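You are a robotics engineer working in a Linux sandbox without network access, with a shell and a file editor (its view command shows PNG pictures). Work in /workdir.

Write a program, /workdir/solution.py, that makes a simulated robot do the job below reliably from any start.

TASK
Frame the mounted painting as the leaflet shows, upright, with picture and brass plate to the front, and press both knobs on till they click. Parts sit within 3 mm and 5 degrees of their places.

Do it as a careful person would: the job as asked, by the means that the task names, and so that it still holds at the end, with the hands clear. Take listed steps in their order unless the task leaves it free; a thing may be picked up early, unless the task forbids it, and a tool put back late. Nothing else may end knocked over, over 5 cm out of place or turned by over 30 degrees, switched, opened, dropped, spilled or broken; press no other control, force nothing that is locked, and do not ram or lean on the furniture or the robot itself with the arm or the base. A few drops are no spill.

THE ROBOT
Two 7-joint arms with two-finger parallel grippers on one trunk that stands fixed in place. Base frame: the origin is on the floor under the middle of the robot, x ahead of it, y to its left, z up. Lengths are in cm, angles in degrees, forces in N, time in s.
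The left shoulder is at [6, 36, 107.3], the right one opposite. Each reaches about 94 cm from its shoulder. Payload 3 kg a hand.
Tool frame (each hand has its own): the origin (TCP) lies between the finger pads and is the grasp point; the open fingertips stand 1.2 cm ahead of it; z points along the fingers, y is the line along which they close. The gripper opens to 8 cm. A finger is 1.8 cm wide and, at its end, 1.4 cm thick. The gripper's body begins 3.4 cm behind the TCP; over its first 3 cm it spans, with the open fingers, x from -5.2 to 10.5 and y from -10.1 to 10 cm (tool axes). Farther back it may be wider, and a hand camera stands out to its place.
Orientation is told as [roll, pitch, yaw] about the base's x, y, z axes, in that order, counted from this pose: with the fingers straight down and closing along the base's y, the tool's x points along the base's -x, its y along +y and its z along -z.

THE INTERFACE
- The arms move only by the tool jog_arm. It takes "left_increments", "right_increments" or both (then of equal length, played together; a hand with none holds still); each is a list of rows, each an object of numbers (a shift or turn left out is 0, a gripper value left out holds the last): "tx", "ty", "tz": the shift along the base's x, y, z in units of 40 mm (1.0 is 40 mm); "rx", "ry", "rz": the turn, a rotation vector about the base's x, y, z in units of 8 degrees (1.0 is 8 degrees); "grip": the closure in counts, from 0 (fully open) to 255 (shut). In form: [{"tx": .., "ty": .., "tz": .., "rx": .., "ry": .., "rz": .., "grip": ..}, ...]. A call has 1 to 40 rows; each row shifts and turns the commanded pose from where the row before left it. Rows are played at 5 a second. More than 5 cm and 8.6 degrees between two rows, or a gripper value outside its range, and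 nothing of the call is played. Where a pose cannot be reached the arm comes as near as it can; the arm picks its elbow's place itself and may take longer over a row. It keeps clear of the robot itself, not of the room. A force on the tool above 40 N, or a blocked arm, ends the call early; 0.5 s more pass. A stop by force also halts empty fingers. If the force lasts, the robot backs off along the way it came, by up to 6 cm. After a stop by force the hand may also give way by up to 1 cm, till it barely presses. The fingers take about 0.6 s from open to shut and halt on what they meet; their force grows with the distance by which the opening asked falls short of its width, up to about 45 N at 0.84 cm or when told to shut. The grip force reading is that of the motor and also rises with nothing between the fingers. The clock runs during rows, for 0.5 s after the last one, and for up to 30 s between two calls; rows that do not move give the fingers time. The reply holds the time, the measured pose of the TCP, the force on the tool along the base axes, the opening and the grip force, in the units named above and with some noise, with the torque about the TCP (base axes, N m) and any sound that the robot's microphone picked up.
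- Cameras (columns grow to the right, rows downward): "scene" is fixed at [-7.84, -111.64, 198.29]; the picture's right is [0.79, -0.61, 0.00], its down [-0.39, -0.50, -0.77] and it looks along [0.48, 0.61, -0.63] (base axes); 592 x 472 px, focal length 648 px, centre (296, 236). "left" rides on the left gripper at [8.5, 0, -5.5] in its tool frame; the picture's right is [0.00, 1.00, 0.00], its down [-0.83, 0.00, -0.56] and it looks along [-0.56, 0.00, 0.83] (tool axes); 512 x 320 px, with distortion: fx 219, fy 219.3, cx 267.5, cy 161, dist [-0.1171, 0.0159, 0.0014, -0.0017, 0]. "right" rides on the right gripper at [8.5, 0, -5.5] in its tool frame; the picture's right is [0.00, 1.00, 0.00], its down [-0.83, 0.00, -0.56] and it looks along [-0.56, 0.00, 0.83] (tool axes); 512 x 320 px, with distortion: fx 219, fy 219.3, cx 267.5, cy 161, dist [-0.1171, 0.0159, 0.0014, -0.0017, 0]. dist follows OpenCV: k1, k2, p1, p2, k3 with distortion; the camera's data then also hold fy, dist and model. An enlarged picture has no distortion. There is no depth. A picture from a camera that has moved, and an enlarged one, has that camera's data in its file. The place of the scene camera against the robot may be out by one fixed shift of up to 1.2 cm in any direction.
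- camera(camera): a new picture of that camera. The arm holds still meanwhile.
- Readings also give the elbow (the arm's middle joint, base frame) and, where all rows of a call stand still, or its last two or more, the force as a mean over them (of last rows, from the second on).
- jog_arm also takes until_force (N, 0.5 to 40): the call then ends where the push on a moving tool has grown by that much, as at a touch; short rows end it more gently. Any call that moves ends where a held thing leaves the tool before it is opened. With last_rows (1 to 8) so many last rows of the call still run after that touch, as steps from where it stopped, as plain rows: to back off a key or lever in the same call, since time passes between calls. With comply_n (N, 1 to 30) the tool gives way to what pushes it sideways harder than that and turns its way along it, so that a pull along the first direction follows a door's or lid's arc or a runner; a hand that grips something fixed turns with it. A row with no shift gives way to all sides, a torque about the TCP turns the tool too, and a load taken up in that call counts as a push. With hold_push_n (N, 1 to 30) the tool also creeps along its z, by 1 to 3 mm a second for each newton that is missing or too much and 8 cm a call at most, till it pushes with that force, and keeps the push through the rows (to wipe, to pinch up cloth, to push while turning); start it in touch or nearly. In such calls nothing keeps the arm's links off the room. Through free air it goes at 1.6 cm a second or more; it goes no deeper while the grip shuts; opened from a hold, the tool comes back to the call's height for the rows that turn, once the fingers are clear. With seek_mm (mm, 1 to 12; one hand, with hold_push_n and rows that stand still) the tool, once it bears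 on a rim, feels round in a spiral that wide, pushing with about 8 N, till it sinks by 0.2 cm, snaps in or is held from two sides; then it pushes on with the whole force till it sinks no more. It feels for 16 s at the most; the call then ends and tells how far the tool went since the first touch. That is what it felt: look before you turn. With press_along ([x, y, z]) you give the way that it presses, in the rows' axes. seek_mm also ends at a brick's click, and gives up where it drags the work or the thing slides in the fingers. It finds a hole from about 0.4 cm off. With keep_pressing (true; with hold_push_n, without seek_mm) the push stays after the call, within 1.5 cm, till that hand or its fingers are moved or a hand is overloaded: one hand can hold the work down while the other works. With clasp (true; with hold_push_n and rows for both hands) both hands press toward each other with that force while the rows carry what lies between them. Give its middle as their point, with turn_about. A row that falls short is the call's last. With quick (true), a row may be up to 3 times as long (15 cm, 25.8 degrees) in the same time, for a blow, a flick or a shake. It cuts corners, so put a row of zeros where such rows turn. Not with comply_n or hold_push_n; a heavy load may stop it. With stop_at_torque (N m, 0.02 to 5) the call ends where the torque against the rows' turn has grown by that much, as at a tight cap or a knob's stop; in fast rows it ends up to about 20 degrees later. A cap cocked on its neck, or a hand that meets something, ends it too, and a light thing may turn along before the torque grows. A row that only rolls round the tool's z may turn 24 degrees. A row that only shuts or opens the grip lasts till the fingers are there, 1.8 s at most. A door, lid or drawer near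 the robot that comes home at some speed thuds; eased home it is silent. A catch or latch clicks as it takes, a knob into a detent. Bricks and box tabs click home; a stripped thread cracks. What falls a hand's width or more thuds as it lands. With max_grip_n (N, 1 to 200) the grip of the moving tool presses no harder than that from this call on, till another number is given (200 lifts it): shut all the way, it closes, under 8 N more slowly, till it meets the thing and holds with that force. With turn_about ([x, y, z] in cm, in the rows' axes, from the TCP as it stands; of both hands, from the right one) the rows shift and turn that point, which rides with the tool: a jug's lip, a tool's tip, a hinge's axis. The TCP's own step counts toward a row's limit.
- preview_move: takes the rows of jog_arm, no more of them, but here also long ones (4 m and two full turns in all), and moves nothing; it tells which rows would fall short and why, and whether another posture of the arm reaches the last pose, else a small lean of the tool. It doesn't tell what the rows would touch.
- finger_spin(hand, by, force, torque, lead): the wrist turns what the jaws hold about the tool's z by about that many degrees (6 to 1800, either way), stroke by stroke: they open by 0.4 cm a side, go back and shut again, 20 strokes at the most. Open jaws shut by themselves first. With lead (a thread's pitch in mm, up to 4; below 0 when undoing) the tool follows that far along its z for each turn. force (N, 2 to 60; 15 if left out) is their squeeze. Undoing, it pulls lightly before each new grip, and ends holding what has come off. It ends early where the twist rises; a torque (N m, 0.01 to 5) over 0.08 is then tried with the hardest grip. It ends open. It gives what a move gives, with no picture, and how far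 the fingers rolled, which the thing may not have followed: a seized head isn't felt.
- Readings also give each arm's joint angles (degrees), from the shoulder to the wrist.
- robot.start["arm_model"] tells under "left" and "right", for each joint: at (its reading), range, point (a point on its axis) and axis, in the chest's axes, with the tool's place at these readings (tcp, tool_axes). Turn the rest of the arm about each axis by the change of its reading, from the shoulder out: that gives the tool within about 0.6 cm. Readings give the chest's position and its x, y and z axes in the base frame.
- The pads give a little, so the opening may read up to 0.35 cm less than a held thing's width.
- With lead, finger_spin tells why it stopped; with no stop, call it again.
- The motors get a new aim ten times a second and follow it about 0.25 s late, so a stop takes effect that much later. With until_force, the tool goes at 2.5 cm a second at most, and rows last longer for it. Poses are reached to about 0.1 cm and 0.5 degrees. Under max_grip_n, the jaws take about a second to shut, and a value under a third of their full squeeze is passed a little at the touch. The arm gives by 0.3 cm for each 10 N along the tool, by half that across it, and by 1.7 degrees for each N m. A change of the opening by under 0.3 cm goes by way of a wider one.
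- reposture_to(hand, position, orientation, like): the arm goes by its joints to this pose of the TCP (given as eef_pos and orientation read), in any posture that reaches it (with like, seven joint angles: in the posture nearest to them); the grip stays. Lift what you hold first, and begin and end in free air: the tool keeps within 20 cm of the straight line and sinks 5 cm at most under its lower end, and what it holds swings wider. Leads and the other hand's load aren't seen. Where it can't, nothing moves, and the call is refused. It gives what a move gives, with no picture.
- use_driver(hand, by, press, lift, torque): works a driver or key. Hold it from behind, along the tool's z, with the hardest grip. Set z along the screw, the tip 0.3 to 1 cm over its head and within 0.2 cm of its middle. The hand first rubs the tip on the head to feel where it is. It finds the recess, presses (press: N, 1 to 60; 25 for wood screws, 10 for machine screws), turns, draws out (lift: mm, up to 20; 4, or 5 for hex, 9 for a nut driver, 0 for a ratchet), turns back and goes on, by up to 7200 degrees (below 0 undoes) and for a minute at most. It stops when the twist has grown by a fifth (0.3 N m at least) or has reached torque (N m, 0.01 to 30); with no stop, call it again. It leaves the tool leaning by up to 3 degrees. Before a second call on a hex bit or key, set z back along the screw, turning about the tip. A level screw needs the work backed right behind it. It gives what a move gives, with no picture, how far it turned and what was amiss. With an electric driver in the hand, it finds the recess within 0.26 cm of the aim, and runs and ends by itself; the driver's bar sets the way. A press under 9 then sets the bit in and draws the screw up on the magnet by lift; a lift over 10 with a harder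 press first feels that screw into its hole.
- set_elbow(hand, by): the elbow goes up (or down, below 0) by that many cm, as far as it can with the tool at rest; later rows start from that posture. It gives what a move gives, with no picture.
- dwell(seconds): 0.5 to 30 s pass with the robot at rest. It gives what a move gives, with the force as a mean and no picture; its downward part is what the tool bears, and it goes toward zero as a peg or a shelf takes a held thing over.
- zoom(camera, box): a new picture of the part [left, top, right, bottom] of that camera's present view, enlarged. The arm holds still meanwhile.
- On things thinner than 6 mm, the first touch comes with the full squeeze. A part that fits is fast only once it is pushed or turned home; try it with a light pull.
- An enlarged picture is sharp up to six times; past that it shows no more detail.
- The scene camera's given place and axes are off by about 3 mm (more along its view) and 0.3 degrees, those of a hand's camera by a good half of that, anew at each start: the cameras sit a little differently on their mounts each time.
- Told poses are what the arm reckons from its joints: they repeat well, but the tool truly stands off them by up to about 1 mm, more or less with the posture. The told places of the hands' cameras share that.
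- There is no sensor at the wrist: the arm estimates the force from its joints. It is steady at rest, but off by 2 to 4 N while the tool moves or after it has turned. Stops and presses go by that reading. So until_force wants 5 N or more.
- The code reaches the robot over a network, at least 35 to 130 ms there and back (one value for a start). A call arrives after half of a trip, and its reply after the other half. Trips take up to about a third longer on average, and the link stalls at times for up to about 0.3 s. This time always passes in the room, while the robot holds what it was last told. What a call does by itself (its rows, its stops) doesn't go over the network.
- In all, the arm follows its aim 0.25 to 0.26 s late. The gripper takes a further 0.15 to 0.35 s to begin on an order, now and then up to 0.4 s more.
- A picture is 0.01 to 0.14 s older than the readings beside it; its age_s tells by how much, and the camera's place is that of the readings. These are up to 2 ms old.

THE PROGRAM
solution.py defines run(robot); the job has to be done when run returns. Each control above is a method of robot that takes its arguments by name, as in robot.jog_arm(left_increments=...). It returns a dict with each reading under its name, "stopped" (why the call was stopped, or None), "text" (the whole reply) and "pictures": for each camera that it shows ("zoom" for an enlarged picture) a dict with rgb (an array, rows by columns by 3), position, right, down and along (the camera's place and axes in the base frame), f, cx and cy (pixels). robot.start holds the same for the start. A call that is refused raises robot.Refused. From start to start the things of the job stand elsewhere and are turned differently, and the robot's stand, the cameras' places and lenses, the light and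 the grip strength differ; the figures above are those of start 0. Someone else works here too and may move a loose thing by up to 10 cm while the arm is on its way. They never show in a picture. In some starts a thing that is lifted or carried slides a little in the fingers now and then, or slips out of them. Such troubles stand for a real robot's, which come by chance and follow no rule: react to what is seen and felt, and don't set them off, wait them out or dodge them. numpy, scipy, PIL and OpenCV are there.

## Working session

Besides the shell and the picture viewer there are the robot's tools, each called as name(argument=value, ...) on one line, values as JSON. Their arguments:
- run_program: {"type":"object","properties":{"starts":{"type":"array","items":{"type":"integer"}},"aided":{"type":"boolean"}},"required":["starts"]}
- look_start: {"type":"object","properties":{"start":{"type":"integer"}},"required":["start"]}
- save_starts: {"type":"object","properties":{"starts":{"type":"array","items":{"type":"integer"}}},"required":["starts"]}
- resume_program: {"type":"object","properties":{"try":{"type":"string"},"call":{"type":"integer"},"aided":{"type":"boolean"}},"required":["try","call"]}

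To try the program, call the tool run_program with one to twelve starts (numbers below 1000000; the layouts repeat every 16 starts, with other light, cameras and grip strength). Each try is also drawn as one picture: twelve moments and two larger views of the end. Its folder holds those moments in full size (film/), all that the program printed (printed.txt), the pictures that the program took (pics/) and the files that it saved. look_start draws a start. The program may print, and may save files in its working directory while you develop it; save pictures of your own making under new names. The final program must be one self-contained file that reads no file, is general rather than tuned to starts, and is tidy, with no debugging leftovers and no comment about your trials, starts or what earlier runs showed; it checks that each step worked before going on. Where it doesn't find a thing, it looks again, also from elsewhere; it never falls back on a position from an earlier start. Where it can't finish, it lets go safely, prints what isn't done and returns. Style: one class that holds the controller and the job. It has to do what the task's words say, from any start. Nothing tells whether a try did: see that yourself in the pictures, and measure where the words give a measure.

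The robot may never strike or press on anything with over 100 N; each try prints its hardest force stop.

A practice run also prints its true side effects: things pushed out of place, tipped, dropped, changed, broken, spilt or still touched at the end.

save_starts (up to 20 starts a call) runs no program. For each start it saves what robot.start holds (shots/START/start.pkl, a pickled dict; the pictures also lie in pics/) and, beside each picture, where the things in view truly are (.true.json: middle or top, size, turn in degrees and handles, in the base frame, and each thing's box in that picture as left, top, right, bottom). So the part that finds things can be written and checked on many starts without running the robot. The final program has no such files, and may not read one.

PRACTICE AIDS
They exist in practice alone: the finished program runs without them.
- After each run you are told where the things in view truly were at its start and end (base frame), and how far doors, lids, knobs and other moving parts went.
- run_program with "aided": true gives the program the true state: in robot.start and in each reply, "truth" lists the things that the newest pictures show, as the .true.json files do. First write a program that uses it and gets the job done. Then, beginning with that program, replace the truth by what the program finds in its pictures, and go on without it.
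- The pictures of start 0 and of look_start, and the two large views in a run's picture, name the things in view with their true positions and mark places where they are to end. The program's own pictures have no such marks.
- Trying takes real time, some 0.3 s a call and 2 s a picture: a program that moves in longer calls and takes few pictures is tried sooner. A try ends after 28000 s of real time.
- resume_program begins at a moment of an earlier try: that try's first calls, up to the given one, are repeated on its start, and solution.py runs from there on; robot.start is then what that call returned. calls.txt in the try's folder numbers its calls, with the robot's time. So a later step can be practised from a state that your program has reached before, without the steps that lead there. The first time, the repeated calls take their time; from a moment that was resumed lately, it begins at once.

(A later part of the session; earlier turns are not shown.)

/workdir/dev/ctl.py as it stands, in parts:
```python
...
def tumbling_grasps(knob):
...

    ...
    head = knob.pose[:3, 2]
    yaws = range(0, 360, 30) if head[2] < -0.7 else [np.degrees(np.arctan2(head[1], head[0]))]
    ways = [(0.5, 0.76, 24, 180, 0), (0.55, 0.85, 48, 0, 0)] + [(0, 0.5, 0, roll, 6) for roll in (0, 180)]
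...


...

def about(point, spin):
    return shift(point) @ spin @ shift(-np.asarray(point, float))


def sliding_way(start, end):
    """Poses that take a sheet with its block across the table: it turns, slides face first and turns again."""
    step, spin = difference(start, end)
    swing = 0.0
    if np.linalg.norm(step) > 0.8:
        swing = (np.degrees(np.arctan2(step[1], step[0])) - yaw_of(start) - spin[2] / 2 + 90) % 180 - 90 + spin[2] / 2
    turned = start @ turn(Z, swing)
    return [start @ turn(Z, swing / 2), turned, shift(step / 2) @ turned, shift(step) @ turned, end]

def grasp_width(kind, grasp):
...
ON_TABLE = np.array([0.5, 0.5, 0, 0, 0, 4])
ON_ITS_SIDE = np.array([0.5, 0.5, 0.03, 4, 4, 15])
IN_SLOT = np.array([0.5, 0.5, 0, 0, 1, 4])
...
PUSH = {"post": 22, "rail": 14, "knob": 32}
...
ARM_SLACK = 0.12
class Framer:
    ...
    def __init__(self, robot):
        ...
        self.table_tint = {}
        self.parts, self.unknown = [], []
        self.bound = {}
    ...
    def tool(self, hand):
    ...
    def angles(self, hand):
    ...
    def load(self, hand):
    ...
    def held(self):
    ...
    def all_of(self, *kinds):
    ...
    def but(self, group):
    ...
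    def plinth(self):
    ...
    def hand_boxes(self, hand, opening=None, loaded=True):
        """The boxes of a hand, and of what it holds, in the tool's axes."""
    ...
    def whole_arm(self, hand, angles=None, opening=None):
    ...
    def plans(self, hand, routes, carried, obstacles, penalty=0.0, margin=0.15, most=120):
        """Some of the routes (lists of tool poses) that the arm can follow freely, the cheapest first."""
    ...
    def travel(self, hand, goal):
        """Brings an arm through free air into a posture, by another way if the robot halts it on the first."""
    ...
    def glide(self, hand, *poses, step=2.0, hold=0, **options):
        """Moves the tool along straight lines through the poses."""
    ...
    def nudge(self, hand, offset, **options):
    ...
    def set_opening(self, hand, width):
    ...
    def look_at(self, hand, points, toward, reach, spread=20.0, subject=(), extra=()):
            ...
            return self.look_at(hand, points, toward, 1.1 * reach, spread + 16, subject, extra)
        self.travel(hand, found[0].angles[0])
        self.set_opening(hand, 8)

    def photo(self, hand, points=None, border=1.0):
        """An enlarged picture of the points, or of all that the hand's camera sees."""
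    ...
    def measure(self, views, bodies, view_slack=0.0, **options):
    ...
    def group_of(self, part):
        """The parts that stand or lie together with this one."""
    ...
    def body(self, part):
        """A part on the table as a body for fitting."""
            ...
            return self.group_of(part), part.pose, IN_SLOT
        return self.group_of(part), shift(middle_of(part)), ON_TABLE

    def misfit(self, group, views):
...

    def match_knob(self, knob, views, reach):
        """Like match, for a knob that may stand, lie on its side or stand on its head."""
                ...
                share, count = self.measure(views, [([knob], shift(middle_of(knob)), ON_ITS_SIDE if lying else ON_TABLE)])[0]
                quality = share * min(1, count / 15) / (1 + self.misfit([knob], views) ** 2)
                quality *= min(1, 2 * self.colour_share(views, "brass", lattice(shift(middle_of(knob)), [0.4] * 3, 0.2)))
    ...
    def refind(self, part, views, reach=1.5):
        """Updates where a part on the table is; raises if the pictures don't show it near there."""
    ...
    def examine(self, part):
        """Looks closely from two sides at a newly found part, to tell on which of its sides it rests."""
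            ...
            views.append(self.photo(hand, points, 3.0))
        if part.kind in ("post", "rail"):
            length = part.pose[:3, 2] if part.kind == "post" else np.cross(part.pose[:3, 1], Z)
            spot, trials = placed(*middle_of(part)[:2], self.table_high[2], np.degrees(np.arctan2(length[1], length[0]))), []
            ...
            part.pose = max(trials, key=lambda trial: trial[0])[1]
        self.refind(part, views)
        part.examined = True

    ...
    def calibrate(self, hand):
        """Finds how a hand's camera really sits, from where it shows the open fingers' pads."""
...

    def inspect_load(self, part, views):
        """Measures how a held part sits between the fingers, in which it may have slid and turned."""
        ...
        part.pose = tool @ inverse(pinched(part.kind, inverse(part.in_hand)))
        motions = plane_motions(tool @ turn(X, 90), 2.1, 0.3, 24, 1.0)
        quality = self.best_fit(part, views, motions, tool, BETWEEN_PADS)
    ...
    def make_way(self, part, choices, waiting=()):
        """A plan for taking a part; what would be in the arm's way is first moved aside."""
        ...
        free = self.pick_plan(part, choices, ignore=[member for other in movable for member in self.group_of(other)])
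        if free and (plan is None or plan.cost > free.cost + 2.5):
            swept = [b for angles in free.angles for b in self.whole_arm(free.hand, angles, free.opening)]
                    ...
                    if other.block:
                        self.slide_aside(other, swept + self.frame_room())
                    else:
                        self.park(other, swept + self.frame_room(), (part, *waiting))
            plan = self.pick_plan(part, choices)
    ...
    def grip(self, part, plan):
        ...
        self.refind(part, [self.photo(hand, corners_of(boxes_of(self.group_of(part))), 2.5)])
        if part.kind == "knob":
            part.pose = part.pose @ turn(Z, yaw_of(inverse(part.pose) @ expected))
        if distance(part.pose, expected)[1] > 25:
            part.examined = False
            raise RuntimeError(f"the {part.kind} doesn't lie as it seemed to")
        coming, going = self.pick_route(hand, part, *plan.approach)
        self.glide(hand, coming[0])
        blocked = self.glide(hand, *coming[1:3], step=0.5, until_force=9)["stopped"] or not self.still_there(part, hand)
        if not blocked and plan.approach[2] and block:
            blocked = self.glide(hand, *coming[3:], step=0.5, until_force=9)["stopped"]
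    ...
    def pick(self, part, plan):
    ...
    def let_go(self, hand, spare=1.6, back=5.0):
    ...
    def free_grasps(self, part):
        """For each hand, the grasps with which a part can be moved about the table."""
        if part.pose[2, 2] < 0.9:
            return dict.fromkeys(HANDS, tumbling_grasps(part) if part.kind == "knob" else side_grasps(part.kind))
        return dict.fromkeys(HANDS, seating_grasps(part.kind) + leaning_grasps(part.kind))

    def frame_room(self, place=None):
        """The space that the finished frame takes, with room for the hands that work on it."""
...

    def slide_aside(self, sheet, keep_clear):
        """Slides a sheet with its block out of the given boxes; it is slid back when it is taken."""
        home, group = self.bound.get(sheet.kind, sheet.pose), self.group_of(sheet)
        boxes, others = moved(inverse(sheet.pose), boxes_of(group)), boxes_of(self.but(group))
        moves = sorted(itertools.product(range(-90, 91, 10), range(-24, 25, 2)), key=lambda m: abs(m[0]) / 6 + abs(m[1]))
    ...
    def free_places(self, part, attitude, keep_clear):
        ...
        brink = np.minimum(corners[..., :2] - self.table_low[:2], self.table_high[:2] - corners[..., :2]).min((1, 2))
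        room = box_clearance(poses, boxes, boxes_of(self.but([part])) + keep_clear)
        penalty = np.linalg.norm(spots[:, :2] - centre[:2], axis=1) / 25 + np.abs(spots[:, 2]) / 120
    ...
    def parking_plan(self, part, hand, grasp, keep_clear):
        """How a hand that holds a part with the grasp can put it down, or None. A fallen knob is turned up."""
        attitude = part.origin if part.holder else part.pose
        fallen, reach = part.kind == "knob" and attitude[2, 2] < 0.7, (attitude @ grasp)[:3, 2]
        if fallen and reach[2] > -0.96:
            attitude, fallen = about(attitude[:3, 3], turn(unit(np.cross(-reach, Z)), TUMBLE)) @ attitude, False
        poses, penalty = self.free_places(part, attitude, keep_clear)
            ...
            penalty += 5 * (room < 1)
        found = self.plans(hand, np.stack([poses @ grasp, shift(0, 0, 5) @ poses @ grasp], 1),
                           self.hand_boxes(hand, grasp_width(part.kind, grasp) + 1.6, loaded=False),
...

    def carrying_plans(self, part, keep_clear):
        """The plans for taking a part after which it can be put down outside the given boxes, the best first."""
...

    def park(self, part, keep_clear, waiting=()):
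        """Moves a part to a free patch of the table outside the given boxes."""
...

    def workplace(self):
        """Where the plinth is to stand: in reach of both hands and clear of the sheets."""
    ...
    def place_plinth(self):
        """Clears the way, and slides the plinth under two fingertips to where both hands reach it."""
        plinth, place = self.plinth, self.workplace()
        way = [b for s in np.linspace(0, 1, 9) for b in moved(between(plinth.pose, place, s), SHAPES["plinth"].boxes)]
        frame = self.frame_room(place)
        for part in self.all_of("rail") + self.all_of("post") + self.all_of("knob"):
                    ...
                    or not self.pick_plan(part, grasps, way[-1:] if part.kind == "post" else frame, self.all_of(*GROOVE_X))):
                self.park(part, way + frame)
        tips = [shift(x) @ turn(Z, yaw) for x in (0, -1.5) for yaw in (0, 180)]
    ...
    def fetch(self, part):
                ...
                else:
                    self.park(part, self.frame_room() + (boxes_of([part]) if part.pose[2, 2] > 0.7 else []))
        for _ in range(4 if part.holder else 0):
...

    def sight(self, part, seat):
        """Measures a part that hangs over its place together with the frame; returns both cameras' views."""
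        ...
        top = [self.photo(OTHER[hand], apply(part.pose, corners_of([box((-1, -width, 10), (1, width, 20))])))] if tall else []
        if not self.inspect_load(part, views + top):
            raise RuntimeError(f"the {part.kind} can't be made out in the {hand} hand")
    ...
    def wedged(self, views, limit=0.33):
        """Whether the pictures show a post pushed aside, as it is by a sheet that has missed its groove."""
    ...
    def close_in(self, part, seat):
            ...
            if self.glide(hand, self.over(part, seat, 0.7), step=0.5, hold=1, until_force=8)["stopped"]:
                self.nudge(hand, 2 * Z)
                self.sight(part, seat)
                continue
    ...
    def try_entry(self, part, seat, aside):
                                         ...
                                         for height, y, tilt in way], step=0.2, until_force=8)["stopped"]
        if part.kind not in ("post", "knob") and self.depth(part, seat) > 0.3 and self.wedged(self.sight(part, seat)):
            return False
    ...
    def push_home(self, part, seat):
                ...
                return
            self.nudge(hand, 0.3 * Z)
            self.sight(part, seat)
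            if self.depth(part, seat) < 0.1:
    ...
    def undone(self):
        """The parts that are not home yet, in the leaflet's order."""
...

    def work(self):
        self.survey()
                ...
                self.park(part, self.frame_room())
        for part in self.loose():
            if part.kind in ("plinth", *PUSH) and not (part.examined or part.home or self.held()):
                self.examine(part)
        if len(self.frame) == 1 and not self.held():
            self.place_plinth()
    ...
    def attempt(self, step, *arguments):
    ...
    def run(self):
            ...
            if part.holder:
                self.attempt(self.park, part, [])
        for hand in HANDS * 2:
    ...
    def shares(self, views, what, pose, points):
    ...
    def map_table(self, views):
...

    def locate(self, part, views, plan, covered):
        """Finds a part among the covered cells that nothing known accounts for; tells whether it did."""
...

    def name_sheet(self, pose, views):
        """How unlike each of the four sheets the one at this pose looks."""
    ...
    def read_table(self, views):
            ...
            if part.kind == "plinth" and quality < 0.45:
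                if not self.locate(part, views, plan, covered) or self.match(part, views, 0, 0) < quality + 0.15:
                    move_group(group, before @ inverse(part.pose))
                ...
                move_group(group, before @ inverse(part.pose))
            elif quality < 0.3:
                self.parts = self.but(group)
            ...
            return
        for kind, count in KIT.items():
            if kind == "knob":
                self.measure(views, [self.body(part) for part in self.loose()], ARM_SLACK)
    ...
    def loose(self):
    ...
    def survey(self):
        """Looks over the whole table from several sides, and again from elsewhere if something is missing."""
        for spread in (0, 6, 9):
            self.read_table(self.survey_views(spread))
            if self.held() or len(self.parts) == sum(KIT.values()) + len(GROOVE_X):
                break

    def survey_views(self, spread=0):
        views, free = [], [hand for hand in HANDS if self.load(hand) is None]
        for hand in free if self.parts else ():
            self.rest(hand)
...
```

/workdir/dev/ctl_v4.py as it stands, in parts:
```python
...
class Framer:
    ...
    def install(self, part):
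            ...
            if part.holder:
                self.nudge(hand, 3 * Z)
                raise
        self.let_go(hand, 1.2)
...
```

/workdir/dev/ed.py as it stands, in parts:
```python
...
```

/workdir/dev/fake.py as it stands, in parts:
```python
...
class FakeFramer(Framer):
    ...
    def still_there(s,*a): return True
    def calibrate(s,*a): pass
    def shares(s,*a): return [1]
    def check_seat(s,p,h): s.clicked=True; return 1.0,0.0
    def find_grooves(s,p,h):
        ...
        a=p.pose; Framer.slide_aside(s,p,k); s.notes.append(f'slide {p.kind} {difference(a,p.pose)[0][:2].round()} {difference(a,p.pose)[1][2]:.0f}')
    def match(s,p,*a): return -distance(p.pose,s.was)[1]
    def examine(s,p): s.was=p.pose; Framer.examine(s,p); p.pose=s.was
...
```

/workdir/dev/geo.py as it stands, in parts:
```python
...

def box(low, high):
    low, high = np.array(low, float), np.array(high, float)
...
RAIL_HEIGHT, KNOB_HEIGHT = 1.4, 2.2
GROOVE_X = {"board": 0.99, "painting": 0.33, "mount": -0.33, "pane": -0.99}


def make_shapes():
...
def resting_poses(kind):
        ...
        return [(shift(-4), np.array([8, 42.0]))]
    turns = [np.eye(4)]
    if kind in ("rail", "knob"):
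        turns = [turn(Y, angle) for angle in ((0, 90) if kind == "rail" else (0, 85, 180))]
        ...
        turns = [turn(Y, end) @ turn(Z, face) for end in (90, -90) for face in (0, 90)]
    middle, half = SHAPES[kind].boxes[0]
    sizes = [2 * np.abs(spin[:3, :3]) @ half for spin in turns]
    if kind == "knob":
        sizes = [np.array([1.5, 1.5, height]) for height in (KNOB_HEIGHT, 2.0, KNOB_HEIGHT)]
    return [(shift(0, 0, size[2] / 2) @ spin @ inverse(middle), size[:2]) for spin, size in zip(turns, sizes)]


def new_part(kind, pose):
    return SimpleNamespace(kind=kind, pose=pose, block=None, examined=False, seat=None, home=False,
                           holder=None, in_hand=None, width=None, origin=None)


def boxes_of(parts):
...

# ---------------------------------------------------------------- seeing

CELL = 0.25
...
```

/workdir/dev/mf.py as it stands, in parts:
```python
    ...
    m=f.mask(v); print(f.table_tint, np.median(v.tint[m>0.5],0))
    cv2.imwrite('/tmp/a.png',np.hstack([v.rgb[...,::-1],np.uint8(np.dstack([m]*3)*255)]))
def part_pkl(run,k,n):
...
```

```bash
cd /workdir/dev; cat > e1.py <<'E'
from ed import *
g=rd('geo.py')
g=span(g,'    turns = [np.eye(4)]\n    if kind in ("rail", "knob")','def new_part','''    middle, half = SHAPES[kind].boxes[0]
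    if kind == "knob":
        return [(shift(0, 0, height) @ turn(Y, tilt) @ inverse(middle), np.array([1.5, 1.5]))
                for tilt, height in ((0, 1.1), (85, 1.0), (136, 1.19), (165, 1.17))]
    turns = [np.eye(4)] + [turn(Y, 90)] * (kind == "rail")
    if kind == "post":
        turns = [turn(Y, end) @ turn(Z, face) for end in (90, -90) for face in (0, 90)]
    sizes = [2 * np.abs(spin[:3, :3]) @ half for spin in turns]
    return [(shift(0, 0, size[2] / 2) @ spin @ inverse(middle), size[:2]) for spin, size in zip(turns, sizes)]


''')
g=rep(g,'''def box(low, high):''','''def about(point, spin):
    return shift(point) @ spin @ shift(-np.asarray(point, float))


def levelled(pose):
    """The pose turned so that its steepest axis is plumb."""
    axis = pose[:3, np.abs(pose[2, :3]).argmax()]
    spin = Rotation.align_vectors([Z], [axis * np.sign(axis[2])])[0].as_rotvec(degrees=True)
    return about(pose[:3, 3], turn(spin, 1)) @ pose


def box(low, high):''')
g=rep(g,'''# ---------------------------------------------------------------- seeing
''','''def length_of(bar):
    """The direction in which a post or the rail is long."""
    return bar.pose[:3, 2 if bar.kind == "post" else 1]


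def is_propped(part):
    return part.kind in BARS and distance(part.pose, levelled(part.pose))[1] > 3


# ---------------------------------------------------------------- seeing
''')
g=rep(g,'"pane": -0.99}\n','"pane": -0.99}\nBARS = ("rail", "post")\n')
wr('geo.py',g)

s=rd('ctl.py')
s=rep(s,'''def about(point, spin):
    return shift(point) @ spin @ shift(-np.asarray(point, float))


''','')
s=rep(s,'if head[2] < -0.7 else','if head[2] < -0.85 else')
s=rep(s,'ON_ITS_SIDE = np.array([0.5, 0.5, 0.03, 4, 4, 15])','FALLEN = np.array([0.5, 0.5, 0.05, 5, 5, 15])\nPROPPED = np.array([0.5, 0.5, 0.5, 5, 5, 4])')
s=rep(s,'self.parts, self.unknown = [], []','self.parts, self.unknown, self.site = [], [], None')
# look_at: keep away from the other arm
s=rep(s,'''        self.travel(hand, found[0].angles[0])
        self.set_opening(hand, 8)
''','''        postures = [plan.angles[0] for plan in found]
        gap = clearance(*arm_boxes(self.chain[hand], postures, self.hand_boxes(hand)), self.whole_arm(OTHER[hand]), 10.0)
        self.travel(hand, postures[np.argmin([plan.cost for plan in found] - 0.35 * gap)])
        self.set_opening(hand, 8)
''')
s=rep(s,'''        return self.group_of(part), shift(middle_of(part)), ON_TABLE
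''','''        fallen = part.kind == "knob" and part.pose[2, 2] < 0.9
        return self.group_of(part), shift(middle_of(part)), FALLEN if fallen else PROPPED if is_propped(part) else ON_TABLE
''')
s=span(s,'    def match_knob(','                quality = share * min(1, count / 15)','''    def match_propped(self, bar, views):
        """Like match, for a post or the rail that may lie with one end, or both, on something else."""
        flat, along, trials = bar.pose, unit(length_of(bar) * [1, 1, 0]), []
        foot = np.r_[middle_of(bar)[:2], self.table_high[2]]
        lifts = [about(foot - 9 * end * along, turn(np.cross(end * along, Z), pitch))
                 for end in (1, -1) for pitch in (5, 11, 18, 26)]
        for lift in lifts + [shift(0, 0, PLINTH_HEIGHT)]:
            bar.pose = lift @ flat
            trials.append((self.match(bar, views, 2.0, 6), bar.pose))
        bar.pose = max(trials, key=lambda trial: trial[0])[1]
        return self.match(bar, views, 0.5, 1.5)

    def match_knob(self, knob, views, reach):
        """Like match, for a knob that may stand, lie on its side or rest on its head."""
        spot, trials = shift(*middle_of(knob)[:2], self.table_high[2]), []
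        for (rest, _), step in zip(resting_poses("knob"), (360, 30, 40, 90)):
            for yaw in range(0, 360, step):
                knob.pose = spot @ turn(Z, yaw) @ rest
                move_group([knob], likely_motions(views, [knob], self.but([knob]), plane_motions(spot, reach, 0.2, 0, 1), 0.15)[0])
                share, count = self.measure(views, [self.body(knob)])[0]
''')
s=span(s,'        if part.kind in ("post", "rail"):\n            length = ','        self.refind(part, views)\n        part.examined','''        if part.kind in BARS:
            found, along = part.pose, length_of(part)
            heading = np.degrees(np.arctan2(along[1], along[0])) + 90 * (part.kind == "rail")
            tilting = found @ inverse(about(middle_of(part), levelled(shift() @ found @ shift(-inverse(found)[:3, 3])) @ shift()) )
''') if False else s
s=span(s,'        if part.kind in ("post", "rail"):\n            length = ','        self.refind(part, views)\n        part.examined','''        if part.kind in BARS:
            along, trials = length_of(part), [(self.match(part, views) - 0.1, part.pose)]
            heading = np.degrees(np.arctan2(along[1], along[0])) + 90 * (part.kind == "rail")
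            spot = placed(*middle_of(part)[:2], self.table_high[2], heading)
            for match in (self.match, self.match_propped):
                for rest, _ in resting_poses(part.kind) if max(trial[0] for trial in trials) < 0.6 or len(trials) == 1 else ():
                    part.pose = spot @ rest
                    trials.append((match(part, views) - 0.1 * is_propped(part), part.pose))
            part.pose = max(trials, key=lambda trial: trial[0])[1]
''')
s=rep(s,'def inspect_load(self, part, views):','def inspect_load(self, part, views, reach=2.7):')
s=rep(s,'tool @ turn(X, 90), 2.1, 0.3, 24, 1.0)','tool @ turn(X, 90), reach, 0.3, 24, 1.0)')
s=rep(s,'def sight(self, part, seat):','def sight(self, part, seat, reach=2.7):')
s=rep(s,'self.inspect_load(part, views + top):','self.inspect_load(part, views + top, reach):')
s=rep(s,'self.wedged(self.sight(part, seat))','self.wedged(self.sight(part, seat, 0.3))')
s=rep(s,'''            self.nudge(hand, 0.3 * Z)
            self.sight(part, seat)''','''            self.nudge(hand, 0.3 * Z)
            self.sight(part, seat, 0.3)''')
s=rep(s,'''                self.nudge(hand, 2 * Z)
                self.sight(part, seat)''','''                self.nudge(hand, 3 * Z)
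                self.sight(part, seat)''')
s=rep(s,'plan.cost > free.cost + 2.5):','plan.cost > free.cost + (8 if part.kind == "knob" else 2.5)):')
s=span(s,'        if part.kind == "knob":\n            part.pose = part.pose @ turn(Z, yaw_of(inverse','        coming, going = self.pick_route','''        if part.kind == "knob":
            head, before = part.pose[:3, 2], expected[:3, 2]
            swing = np.degrees(np.arctan2(np.cross(before, head)[2], before[:2] @ head[:2])) * (abs(before[2]) < 0.85)
            if head @ before > 0.85:
                part.pose = placed(*middle_of(part), swing) @ shift(-apply(expected, KNOB_HEIGHT / 2 * Z)) @ expected
        if distance(part.pose, expected)[1] > 31:
            part.examined = False
            raise RuntimeError(f"the {part.kind} doesn't lie as it seemed to")
''')
s=rep(s,'if part.pose[2, 2] < 0.9:\n            return dict.fromkeys','if part.pose[2, 2] < 0.7:\n            return dict.fromkeys')
s=span(s,'    def frame_room(','    def slide_aside','''    def frame_room(self):
        """The space that the finished frame takes, with room for the hands that work on it."""
        return moved(self.plinth.pose if self.plinth.home else self.site, [box((-5, -11, -2), (5, 11, 23))])

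''')
s=rep(s,'swept + self.frame_room())','swept + self.frame_room())')
s=rep(s,'self.park(other, swept + self.frame_room(), (part, *waiting))','self.park(other, swept, (part, *waiting))')
s=rep(s,'others = moved(inverse(sheet.pose), boxes_of(group)), boxes_of(self.but(group))','others = moved(inverse(sheet.pose), boxes_of(group)), boxes_of(self.but(group)) + self.unknown')
s=rep(s,'room = box_clearance(poses, boxes, boxes_of(self.but([part])) + keep_clear)','room = box_clearance(poses, boxes, boxes_of(self.but([part])) + self.unknown + self.frame_room() + keep_clear)')
s=rep(s,'''        attitude = part.origin if part.holder else part.pose
''','''        attitude = part.origin if part.holder else part.pose
        if part.kind != "knob":
            attitude = levelled(attitude)
''')
s=span(s,'        found = self.plans(hand, np.stack([poses @ grasp, shift(0, 0, 5)','    def carrying_plans','''        routes = np.stack([poses @ grasp, shift(0, 0, 5) @ poses @ grasp], 1)
        carried = self.hand_boxes(hand, grasp_width(part.kind, grasp) + 1.6, loaded=False)
        obstacles = self.obstacles(hand, [part], other_arm=False)
        found = (self.plans(hand, routes, carried, obstacles + self.frame_room(), penalty)
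                 or self.plans(hand, routes, carried, obstacles, penalty + 5))
        return found[0] if found else None

''')
s=span(s,'    def park(self','    def workplace','''    def park(self, part, keep_clear=(), waiting=()):
        """Moves a part to a free patch of the table outside the given boxes."""
        keep_clear, known = list(keep_clear), len(self.unknown)
        if part.holder is None:
            found = self.carrying_plans(part, keep_clear)
            if not found:
                self.make_way(part, self.free_grasps(part), waiting)
                found = self.carrying_plans(part, keep_clear) or self.carrying_plans(part, boxes_of([part]))
            self.pick(part, found[0] if found else None)
        hand, grasp = part.holder, inverse(part.in_hand)
        self.rest(OTHER[hand])
        for _ in range(5):
            plan = self.parking_plan(part, hand, grasp, keep_clear) or self.parking_plan(part, hand, grasp, [])
            if plan and self.set_down(part, plan):
                break
        else:
            raise RuntimeError(f"there is no room for the {part.kind}")
        self.let_go(hand, back=6.5)
        part.pose = plan.route[0] @ inverse(grasp)
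        if part.kind in GROOVE_X:
            part.block = min(self.all_of("block"), key=lambda block: distance(block.pose, part.pose)[0])
        self.refind(part, [self.photo(hand, corners_of(boxes_of([part])), 3.5)], 2.5)
        if len(self.unknown) > known:
            raise RuntimeError("something lies where nothing was")

    def set_down(self, part, plan):
        """Lowers a held part onto the table, or a sheet into its slot, unless something is seen or felt there."""
        hand, goal = part.holder, plan.route[0]
        self.travel(hand, plan.angles[-1])
        taken = self.hand_boxes(hand, part.width + 1.6)
        clutter = [patch for patch in self.clutter([self.photo(hand)]) if box_clearance([goal], taken, [patch])[0] < 0.1]
        for aside in () if clutter else (0, 0.15, -0.15, 0.3, -0.3) if part.kind in GROOVE_X else (0,):
            if not self.glide(hand, shift(0, 0, 2.5) @ goal @ shift(0, aside, 0), step=0.5, until_force=9)["stopped"]:
                self.nudge(hand, -2.6 * Z, step=0.3, until_force=6)
            if self.tool(hand)[2, 3] < goal[2, 3] + 1.1:
                return True
        self.unknown += clutter or moved(goal @ part.in_hand, SHAPES[part.kind].boxes)
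        self.glide(hand, plan.route[1])
        return False

''')
s=rep(s,'''        plinth, place = self.plinth, self.workplace()
''','''        plinth, place = self.plinth, self.site
''')
s=rep(s,'frame = self.frame_room(place)','frame = self.frame_room()')
s=rep(s,'self.park(part, way + frame)','self.park(part, way)')
s=rep(s,'self.park(part, self.frame_room() + (boxes_of([part]) if part.pose[2, 2] > 0.7 else []))','self.park(part, boxes_of([part]) if part.pose[2, 2] > 0.7 else [])')
s=span(s,'    def work(self):','        if len(self.frame) == 1 and not','''    def take_stock(self):
        """Finds the parts, puts down what isn't needed yet, and lifts off what lies on something else."""
        self.survey()
        if not self.all_of("plinth"):
            raise RuntimeError("the plinth is nowhere to be seen")
        if not self.plinth.home:
            self.site = self.workplace()
        for part in self.held():
            if part.kind != self.undone()[0] or not self.plinth.home:
                self.park(part)
        for part in sorted(self.loose(), key=lambda part: not is_propped(part)):
            if part.kind in ("plinth", *PUSH) and not (part.examined or part.home or self.held()):
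                self.examine(part)
            if is_propped(part) and not self.held():
                self.park(part, boxes_of([part]))
                raise RuntimeError(f"the {part.kind} lay on something")

    def work(self):
        self.take_stock()
''')
s=rep(s,'self.attempt(self.park, part, [])','self.attempt(self.park, part)')
s=span(s,'    def locate(','    def name_sheet','''    def unexplained(self, views, plan, covered, known):
        """The covered cells that the pictures show and that none of the known parts accounts for."""
        covered, cells = covered.copy(), covered > 0.1
        witnesses = sum(look_up(view, view.tint, plan[cells])[1]
                        & ~hidden(view.pose[:3, 3], plan[cells], boxes_of(known) + view.robot, 0.3) for view in views)
        covered[cells] *= witnesses >= min(2, len(views))
        return covered

    def clutter(self, views):
        """Boxes on the patches of the table that something unknown covers."""
        plan, covered = self.map_table(views)
        patches = np.uint8(self.unexplained(views, plan, covered, self.parts) > 0.6)
        patches = cv2.morphologyEx(patches, cv2.MORPH_OPEN, np.ones((5, 5)))
        outlines = cv2.findContours(patches, cv2.RETR_EXTERNAL, cv2.CHAIN_APPROX_SIMPLE)[0]
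        rectangles = [cv2.minAreaRect(np.float32(plan[line[:, 0, 1], line[:, 0, 0], :2])) for line in outlines]
        return [(placed(*middle, self.table_high[2], yaw), np.r_[np.array(size) / 2 + 0.5, 4.5]) for middle, size, yaw in rectangles]

    def locate(self, part, views, plan, covered, propped=False):
        """Lays a part where it best explains the covered cells; returns how well it fits there."""
        group = self.group_of(part)
        covered = self.unexplained(views, plan, covered, [other for other in self.but(group) if other.kind != "pane"])
        yaws = {"knob": [0], "leaflet": range(-45, 46, 2)}.get(part.kind, range(-90, 90, 3))
        rests = resting_poses(part.kind)[:1 if part.kind == "knob" else None]
        results = [(0.0, part.pose)]
        for _ in range(6 if part.kind == "knob" else 1):
            trials = [(*footprint(plan, covered, size, yaws), rest) for rest, size in rests]
            best, spot, _ = max(trials, key=lambda trial: trial[0])
            covered *= np.linalg.norm(plan[..., :2] - spot[:2, 3], axis=-1) > 2.5
            for score, spot, rest in trials:
                if score > (-1.3 if propped else max(-0.7, best - 0.15)):
                    move_group(group, shift(0, 0, self.table_high[2]) @ spot @ rest @ inverse(part.pose))
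                    if part.kind == "knob":
                        results.append((self.match_knob(part, views, 1.0), part.pose))
                    else:
                        results.append((self.match_propped(part, views) if propped else self.match(part, views, 1.0, 3), part.pose))
        quality, pose = max(results, key=lambda result: result[0])
        move_group(group, pose @ inverse(part.pose))
        return quality

    def find_one(self, kinds, views, plan, covered):
        """Adds the missing part of one of the kinds that the pictures show best; tells whether there was one."""
        trials = []
        for propped in (False, True):
            for kind in kinds:
                if len(self.all_of(kind)) < KIT[kind] and (kind in BARS or not propped):
                    part = new_part(kind, np.eye(4))
                    trials.append((self.locate(part, views, plan, covered, propped) - 0.05 * propped, part))
            quality, part = max(trials, key=lambda trial: trial[0], default=(0, None))
            if quality > 0.6:
                break
        if quality > 0:
            self.parts.append(part)
            if part.kind == "plinth" and max(self.shares(views, "brass", part.pose, PLATE), default=0) < 0.2:
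                part.pose = part.pose @ turn(Z, 180)
        return quality > 0

''')
s=rep(s,'if not self.locate(part, views, plan, covered) or self.match(part, views, 0, 0) < quality + 0.15:','if self.locate(part, views, plan, covered) < quality + 0.15:')
s=rep(s,'elif quality < 0.3:','elif quality < (0.75 if part.kind in BARS else 0.3):')
s=span(s,'        for kind, count in KIT.items():\n            if kind == "knob"','        for part in self.loose():\n            if self.match(part, views, 0, 0) < 0.55','''        for kinds in (["leaflet"], ["plinth"], ["block"], BARS, ["knob"]):
            if "knob" in kinds:
                self.measure(views, [self.body(part) for part in self.loose()], ARM_SLACK)
            while self.find_one(kinds, views, plan, covered):
                pass
            if "block" in kinds:
                self.stock_blocks(views)
''')
s=span(s,'        for spread in (0, 6, 9):','    def survey_views','''        for spread in (0, 6, 9):
            views = self.survey_views(spread)
            self.read_table(views)
            if self.held() or len(self.parts) == sum(KIT.values()) + len(GROOVE_X):
                return
        self.unknown = self.clutter(views)

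''')
wr('ctl.py',s)
f=rd('fake.py')
f=rep(f,"    def calibrate(s,*a): pass\n","    def calibrate(s,*a): pass\n    def clutter(s,*a): return []\n")
f=rep(f,"def match(s,p,*a): return -distance(p.pose,s.was)[1]","def match(s,p,*a): return 1-distance(p.pose,s.was)[1]")
wr('fake.py',f)
E
python3 e1.py; cat > k.py <<'E'
from mf import *
run,k,n,tag=sys.argv[1:5]
f=state(run,int(k),tag)
views,parts,tint=pickle.load(open(f'/workdir/runs/{run}_start{k}/survey_{n}.pkl','rb'))
for v in views: develop(v)
f.parts,f.table_tint=parts,tint
t=time.process_time(); ol=f.locate
def loc(p,*a):
    q=ol(p,*a); print('  locate',p.kind,a[3:],round(q,2),middle_of(p),round(time.process_time()-t)); return q
f.locate=loc
f.read_table(views)
print(len(f.parts),[(p.kind,middle_of(p).round(1).tolist(),round(distance(p.pose,levelled(p.pose))[1]),round(f.match(p,views,0,0),2)) for p in f.loose() if p.kind in('post','rail','knob')])
print('clutter',[(m[:2,3].round(),h.round(1)) for m,h in f.clutter(views)])
ims=[]
for w in views:
    im=w.rgb[:,:,::-1].copy()
    for p in f.parts:
        for u in project(w,edge_points(w,[p],f.but([p]),6.)[0]): cv2.circle(im,(int(u[0]*8),int(u[1]*8)),5,(255,0,255),-1,cv2.LINE_AA,3)
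    ims.append(im)
cv2.imwrite('/tmp/a.png',tile(ims,3))
E
export OMP_NUM_THREADS=1 OPENBLAS_NUM_THREADS=1; ls ../runs/021_start49/ | grep "survey\|state" | tr '\n' ' '; python3 k.py 021 49 100 75 > /tmp/f1 2>&1 & python3 k.py 021 66 144 117 > /tmp/f2 2>&1; wait; cat /tmp/f1 /tmp/f2
```

```text
state_180.pkl state_213.pkl state_287.pkl state_317.pkl state_365.pkl state_435.pkl state_504.pkl state_535.pkl state_584.pkl state_654.pkl state_728.pkl state_75.pkl survey_100.pkl survey_122.pkl survey_144.pkl survey_207.pkl survey_238.pkl survey_25.pkl survey_260.pkl survey_281.pkl survey_311.pkl survey_340.pkl survey_359.pkl survey_386.pkl survey_408.pkl survey_429.pkl survey_457.pkl survey_475.pkl survey_497.pkl survey_529.pkl survey_557.pkl survey_577.pkl survey_607.pkl survey_626.pkl survey_647.pkl survey_676.pkl survey_696.pkl survey_716.pkl   locate rail (False,) 0.03 [ 71.44 -36.25  76.8 ] 3
  locate post (False,) 0.07 [ 71.65 -36.55  76.6 ] 6
  locate rail (True,) 0.85 [ 67.63 -27.41  77.69] 12
  locate post (True,) 0.65 [ 67.71 -27.45  77.48] 22
  locate post (False,) 0.94 [ 71.65 -36.56  76.6 ] 25
  locate knob (False,) 0.9 [ 69.92 -17.1   76.1 ] 39
15 [('post', [70.5, 2.8, 76.6], 0, np.float64(0.99)), ('knob', [68.4, -11.7, 76.1], 0, np.float64(0.86)), ('rail', [67.7, -27.4, 77.4], 11, np.float64(0.99)), ('post', [71.6, -36.6, 76.6], 0, np.float64(0.99)), ('knob', [69.9, -17.1, 76.1], 0, np.float64(0.86))]
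clutter []
  locate post (False,) 0.74 [ 73.94 -31.97  76.6 ] 5
  locate post (False,) 0.7 [ 66.06 -61.81  76.6 ] 8
  locate knob (False,) 0.87 [ 63.67 -32.46  76.1 ] 13
15 [('rail', [59.9, -32.1, 75.7], 0, np.float64(0.99)), ('knob', [70.6, -6.9, 76.1], 0, np.float64(0.96)), ('post', [74.0, -32.1, 76.6], 0, np.float64(0.96)), ('post', [65.9, -62.1, 76.6], 0, np.float64(0.98)), ('knob', [63.7, -32.5, 76.1], 0, np.float64(0.81))]
clutter []
```

```bash
cd /workdir/dev; ls; wc -l geo.py ctl.py dbg.py; cat build.sh; cat dbg.py
```

```text
base0.py
build.sh
ctl.py
ctl_v1.py
ctl_v2.py
ctl_v3.py
ctl_v4.py
ctl_v5.py
ctl_v6.py
dbg.py
dbg_v5.py
dbg_v6.py
e1.py
e2.py
e3.py
e4.py
e_survey.py
ed.py
fake.py
fg.py
geo.py
geo_v2.py
geo_v3.py
geo_v4.py
geo_v5.py
geo_v6.py
grv.py
k.py
lay0.pkl
lay1.pkl
lay10.pkl
lay11.pkl
lay12.pkl
lay13.pkl
lay14.pkl
lay15.pkl
lay2.pkl
lay3.pkl
lay4.pkl
lay5.pkl
lay6.pkl
lay7.pkl
lay8.pkl
lay9.pkl
lg
mf.py
ov.py
see1.py
see2.py
sv.py
tl.py
tl2.py
why.py
why2.py
   616 geo.py
  1493 ctl.py
   136 dbg.py
  2245 total
cd /workdir/dev; cat geo.py ctl.py $1 $2 > ../solution.py; python3 -m py_compile ../solution.py


import pickle, time, traceback, warnings
warnings.filterwarnings('ignore')
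np.set_printoptions(precision=2, suppress=True, linewidth=200)
TN={'frame plinth':'plinth','grooved post':'post','clear pane':'pane','window mount':'mount','mounted painting':'painting','backing board':'board','top rail':'rail','brass knob':'knob','slotted block':'block','framing leaflet':'leaflet'}
LOG=[]
class Dbg(Framer):
    n=0; nm=0; truth=None; quiet=False
    def log(s,*a):
        LOG.append(f"[{s.n} {s.reading['time']:.0f}s] "+' '.join(map(str,a))+'\n'); open('log.txt','a').write(LOG[-1])
    def send(s,control,**a):
        try: r=Framer.send(s,control,**a)
        except s.robot.Refused as e:
            s.log('REFUSED',control,e); raise
        s.n+=1
        ex=[l for l in r['text'].split('\n') if not l.startswith(('left_','right_','time','chest','left joints','right joints','stops so far'))]
        if control in('jog_arm','reposture_to','dwell'):
            h=a.get('hand') or ('left' if 'left_increments' in a else 'right')
            if ex or 'until_force' in a or 'hold_push_n' in a: s.log('   ',control[:3],h,{k:v for k,v in a.items() if k in('until_force','hold_push_n')},r[h+'_eef_pos'],'F',r[h+'_force'],'w',r[h+'_grip_width'],[e[:110] for e in ex])
            if 'other arm' in r['text']:
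                A=s.whole_arm(h); B=s.whole_arm(OTHER[h]); G=np.array([[box_clearance([np.eye(4)],[x],[y])[0] for y in B] for x in A])
                s.log('NOTE arms',round(G.min(),1),[int(x) for x in np.unravel_index(G.argmin(),G.shape)],s.angles(h),s.angles(OTHER[h]),ex)
            if 'passed its limit' in r['text'] or 'thud' in r['text']: s.log('NOTE',ex)
            if control=='reposture_to' and np.abs(s.angles(h)-a['like']).max()>12: s.log('POSTURE off',s.angles(h),np.array(a['like']))
        if control=='zoom' and 'truth' in r:
            s.truth=s.truth or {}
            for t in r['truth']: s.truth[(TN.get(t['name']),)+tuple(t['centre'])]=(s.n,t)
            s.last_truth=r['truth']
        return r
    def measure(s,views,bodies,camera_slack=0.0,**o):
        if s.quiet: return Framer.measure(s,views,bodies,camera_slack,**o)
        pre=pickle.dumps(([SimpleNamespace(**{k:v for k,v in vars(w).items() if k not in('lab','tint')}) for w in views],bodies,s.but([p for b in bodies for p in b[0]]),camera_slack,o))
        old=[b[0][0].pose for b in bodies]; vp=[w.pose for w in views]
        res=Framer.measure(s,views,bodies,camera_slack,**o); s.nm+=1
        name=f'm{s.n:04d}_{s.nm:03d}_{bodies[0][0][0].kind}'.replace(' ','')
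        open(name+'.pkl','wb').write(pre)
        allp=s.parts; ims=[]
        for w in views:
            im=w.rgb[:,:,::-1].copy()
            for k,b in enumerate(bodies):
                P,_,_=edge_points(w,b[0],s.but(b[0]),12.)
                for u in project(w,P): cv2.circle(im,(int(u[0]*8),int(u[1]*8)),6,[(255,0,255),(255,255,0),(0,255,255),(255,0,0)][k%4],-1,cv2.LINE_AA,3)
            ims.append(im)
        cv2.imwrite(name+'.jpg',np.hstack(ims) if len(ims)<4 else np.vstack([np.hstack((ims+[ims[0]*0]*2)[i:i+3]) for i in range(0,len(ims),3)]),[1,92])
        s.log('  fit',name,[(b[0][0].kind,round(float(m[0]),2),m[1],np.r_[difference(o_,b[0][0].pose)]) for b,m,o_ in zip(bodies[:3],res,old)],[np.r_[difference(a,w.pose)] for a,w in zip(vp,views)][:1] if np.max(camera_slack)>0 else '')
        return res
    def take_hold(s,hand,part):
        Framer.take_hold(s,hand,part); g=inverse(part.in_hand)
        s.log('hold',hand,part.kind,'at',g[:3,3],'z',g[:3,2],'w',s.opening(hand),'tool',s.tool(hand)[:3,3],'q',s.angles(hand).round())
    def settle(s,hand,goal,tip,**k):
        n=s.n; Framer.settle(s,hand,goal,tip,**k)
        s.log('  settled',s.n-n,'miss',apply(s.tool(hand),tip)-apply(goal,tip),difference(goal,s.tool(hand))[1])
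    def try_entry(s,part,seat,aside):
        r=Framer.try_entry(s,part,seat,aside); P=inverse(s.plinth.pose@shift(seat[:3,3]))@part.pose
        s.log('TAP',part.kind,part.holder,aside,'in' if r else 'OUT','depth',round(s.depth(part,seat),2),'foot',apply(P,[0,0,-TENON*(part.kind=='post')])[:2],difference(s.plinth.pose@seat,part.pose)[1]); return r
    def calibrate(s,h):
        a=s.mount[h]; Framer.calibrate(s,h); s.log('CAL',h,np.r_[difference(np.eye(4),inverse(a)@s.mount[h])])
    def examine(s,k):
        a=k.pose; s.hush(Framer.examine,k); s.log('examined',k.kind,middle_of(k),'turned',round(distance(a,k.pose)[1]),'up',round(k.pose[2,2],1),getattr(s,'qs',[])[-6:]); s.qs=[]
    def match(s,*a):
        q=Framer.match(s,*a); s.qs=getattr(s,'qs',[])[-8:]+[round(float(q),2)]; return q
    def wedged(s,v,*a):
        r=Framer.wedged(s,v,*a)
        if r: s.log('NOTE wedged')
        return r
    def save(s,tag):
        pickle.dump({k:v for k,v in vars(s).items() if k not in('robot','reading')},open(f'state_{tag}.pkl','wb')); s.log('STATE',tag,'cpu',round(time.process_time()))
    def install(s,part):
        s.save(f'{s.n}'); s.log('=== install',part.kind); Framer.install(s,part)
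    def park(s,part,*k):
        s.log('=== park',part.kind,middle_of(part)); Framer.park(s,part,*k); s.log('parked',middle_of(part))
    def ribbing(s,*a):
        r=Framer.ribbing(s,*a); s.log('  ribbing',r); return r
    def slide_aside(s,p,k):
        s.log('=== slide',p.kind,middle_of(p)); Framer.slide_aside(s,p,k); s.log('slid',middle_of(p),yaw_of(p.pose))
    def grip(s,p,plan):
        if plan: s.log('  grip',p.kind,plan.hand,plan.approach[1:],plan.approach[0][:3,3],round(plan.cost,1))
        return Framer.grip(s,p,plan)
    def report(s,e):
        s.log('TROUBLE',e,[x.name for x in traceback.extract_tb(e.__traceback__) if x.name not in('run','work','attempt')][-5:]); s.ntr=getattr(s,'ntr',0)+1
        s.save(f'{s.n}')
        if s.ntr>=MAXT : raise SystemError('stop')
    def read_table(s,views):
        pickle.dump(([SimpleNamespace(**{k:v for k,v in vars(w).items() if k not in('lab','tint')}) for w in views],s.parts,s.table_tint),open(f'survey_{s.n}.pkl','wb'))
        s.quiet=True; Framer.read_table(s,views); s.quiet=False
        s.log('SURVEY',len(s.parts),[(p.kind,middle_of(p).round(1).tolist()) for p in s.loose()])
    def hush(s,f,*a,**k):
        q,s.quiet=s.quiet,True
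        try: return f(s,*a,**k)
        finally: s.quiet=q
    def draw(s,views,part,tag):
        s.nm+=1; name=f'm{s.n:04d}_{s.nm:03d}_{part.kind}_{tag}'; ims=[]
        for w in views:
            im=w.rgb[:,:,::-1].copy()
            for u in project(w,edge_points(w,[part],s.but([part]),12.)[0]): cv2.circle(im,(int(u[0]*8),int(u[1]*8)),6,(255,0,255),-1,cv2.LINE_AA,3)
            ims.append(im)
        cv2.imwrite(name+'.jpg',np.hstack(ims),[1,92]); return name
    def dump(s,views,part,*rest):
        return pickle.dumps(([SimpleNamespace(**{k:v for k,v in vars(w).items() if k not in('lab','tint')}) for w in views],part,s.but([part]),rest))
    def refind(s,part,views,*a):
        pre=s.dump(views,part,*a); old=part.pose
        try: s.hush(Framer.refind,part,views,*a)
        finally:
            name=s.draw(views,part,'refind'); open(name+'.pkl','wb').write(pre); new=part.pose
            q=s.hush(Framer.match,part,views,0,0); move_group(s.group_of(part),new@inverse(part.pose))
            s.log('  ',name,round(q,2),np.r_[difference(old,new)],'up',round(new[2,2],1))
    def best_fit(s,part,views,motions,frame,slack,*a):
        pre=s.dump(views,part,frame,slack); old=part.pose
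        q=s.hush(Framer.best_fit,part,views,motions,frame,slack,*a)
        name=s.draw(views,part,'best'); open(name+'.pkl','wb').write(pre)
        d=difference(inverse(frame)@old,inverse(frame)@part.pose)
        s.log('  ',name,round(q,2),np.r_[d],'NOTE slid' if part.holder and distance(old,part.pose)[0]>0.7 else '')
        return q
    def still_there(s,part,hand):
        group,before=s.group_of(part),part.pose; views=[s.photo(hand, corners_of(boxes_of(group)), 1.5)]
        share,count=s.hush(Framer.measure,views,[s.body(part)])[0]; d=difference(before,part.pose)
        s.log('  ',s.draw(views,part,'still'),round(share,2),count,np.r_[d]); move_group(group, before @ inverse(part.pose))
        return share > 0.45 or count < 15
    def look_over(s):
        s.log('=== look over'); Framer.look_over(s)
    def shares(s,v,what,*a):
        r=Framer.shares(s,v,what,*a)
        if not s.undone(): s.log('  shares',what,r)
        return r
    def press(s,p):
        s.log('NOTE press',p.kind); Framer.press(s,p)
    def check_seat(s,part,hand):
        r=Framer.check_seat(s,part,hand); s.log('seat',part.kind,np.array(r)); return r
MAXT=14
def run(robot):
    d=Dbg(robot)
    try: d.run()
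    except SystemError: pass
    except Exception: d.log(traceback.format_exc())
    open('log.txt','w').write(''.join(LOG)); print(''.join(l[:160]+'\n'*(len(l)>160) for l in LOG if 'TROUBLE' in l or 'Traceback' in l or 'NOTE' in l),'undone',d.undone(),d.faults)
```

```bash
cd /workdir/dev; export OMP_NUM_THREADS=1 OPENBLAS_NUM_THREADS=1; (timeout 300 python3 fake.py 3 > /tmp/f3.txt 2>&1 &) ; timeout 300 python3 fake.py 1 > /tmp/f1.txt 2>&1; sleep 10; tail -5 /tmp/f1.txt /tmp/f3.txt
```

```text
tail: option used in invalid context -- 5
```

```bash
cd /workdir/dev; for f in /tmp/f1.txt /tmp/f3.txt; do tail -n 5 $f | cut -c1-300; done; sh build.sh dbg.py && echo built
```

```text
  hold right rail at [-0.   0.   1.5] z [ 0. -0. -1.] tool [ 64.  -50.   76.5] [-0. -0. -1.] q [ -10.   37.   -3.  115.    4.   28. -102.] cpu 31.1
  hold right knob at [-0.   -0.    1.55] z [-0. -0. -1.] tool [ 70.   -32.    76.55] [-0. -0. -1.] q [  4.  43.  -0. 104.   0.  33. -59.] cpu 38.4
  hold right knob at [0.   0.   1.55] z [-0. -0. -1.] tool [ 66.   -64.    76.55] [-0.  0. -1.] q [-16.  46. -10.  99.  12.  36. -91.] cpu 40.0
The painting is framed.
1 OK 385 calls 107 pics 40 s park rail [ 64. -50.]; park post [72. 28.]; park knob [ 66. -64.]; park knob [ 70. -32.]; slide mount [-5. -3.] 0; board l (0, 24) y0 c2.8; painting r (0, 30) y0 c3.5
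  hold right rail at [ 0.  -0.   1.5] z [-0. -0. -1.] tool [ 60.  -28.   76.5] [ 0. -0. -1.] q [  7.  32.   1. 126.  -1.  22. -77.] cpu 33.0
  hold right knob at [-0.   -0.    1.55] z [ 0.  0. -1.] tool [ 78.   -58.    76.55] [-0.  0. -1.] q [-12.  61.  -7.  69.   8.  51. -47.] cpu 49.9
  hold right knob at [-0.   -0.    1.55] z [ 0.  0. -1.] tool [ 72.   -62.    76.55] [-0.  0. -1.] q [-15.  53.  -8.  85.  10.  43. -87.] cpu 51.5
The painting is framed.
3 OK 393 calls 107 pics 52 s park rail [ 60. -28.]; park post [70. 26.]; park knob [ 78. -58.]; park knob [ 72. -62.]; slide pane [ 1. -6.] -40; board l (0, 36) y0 c6.0; painting r (0, 6) y0 c1.6
built
```

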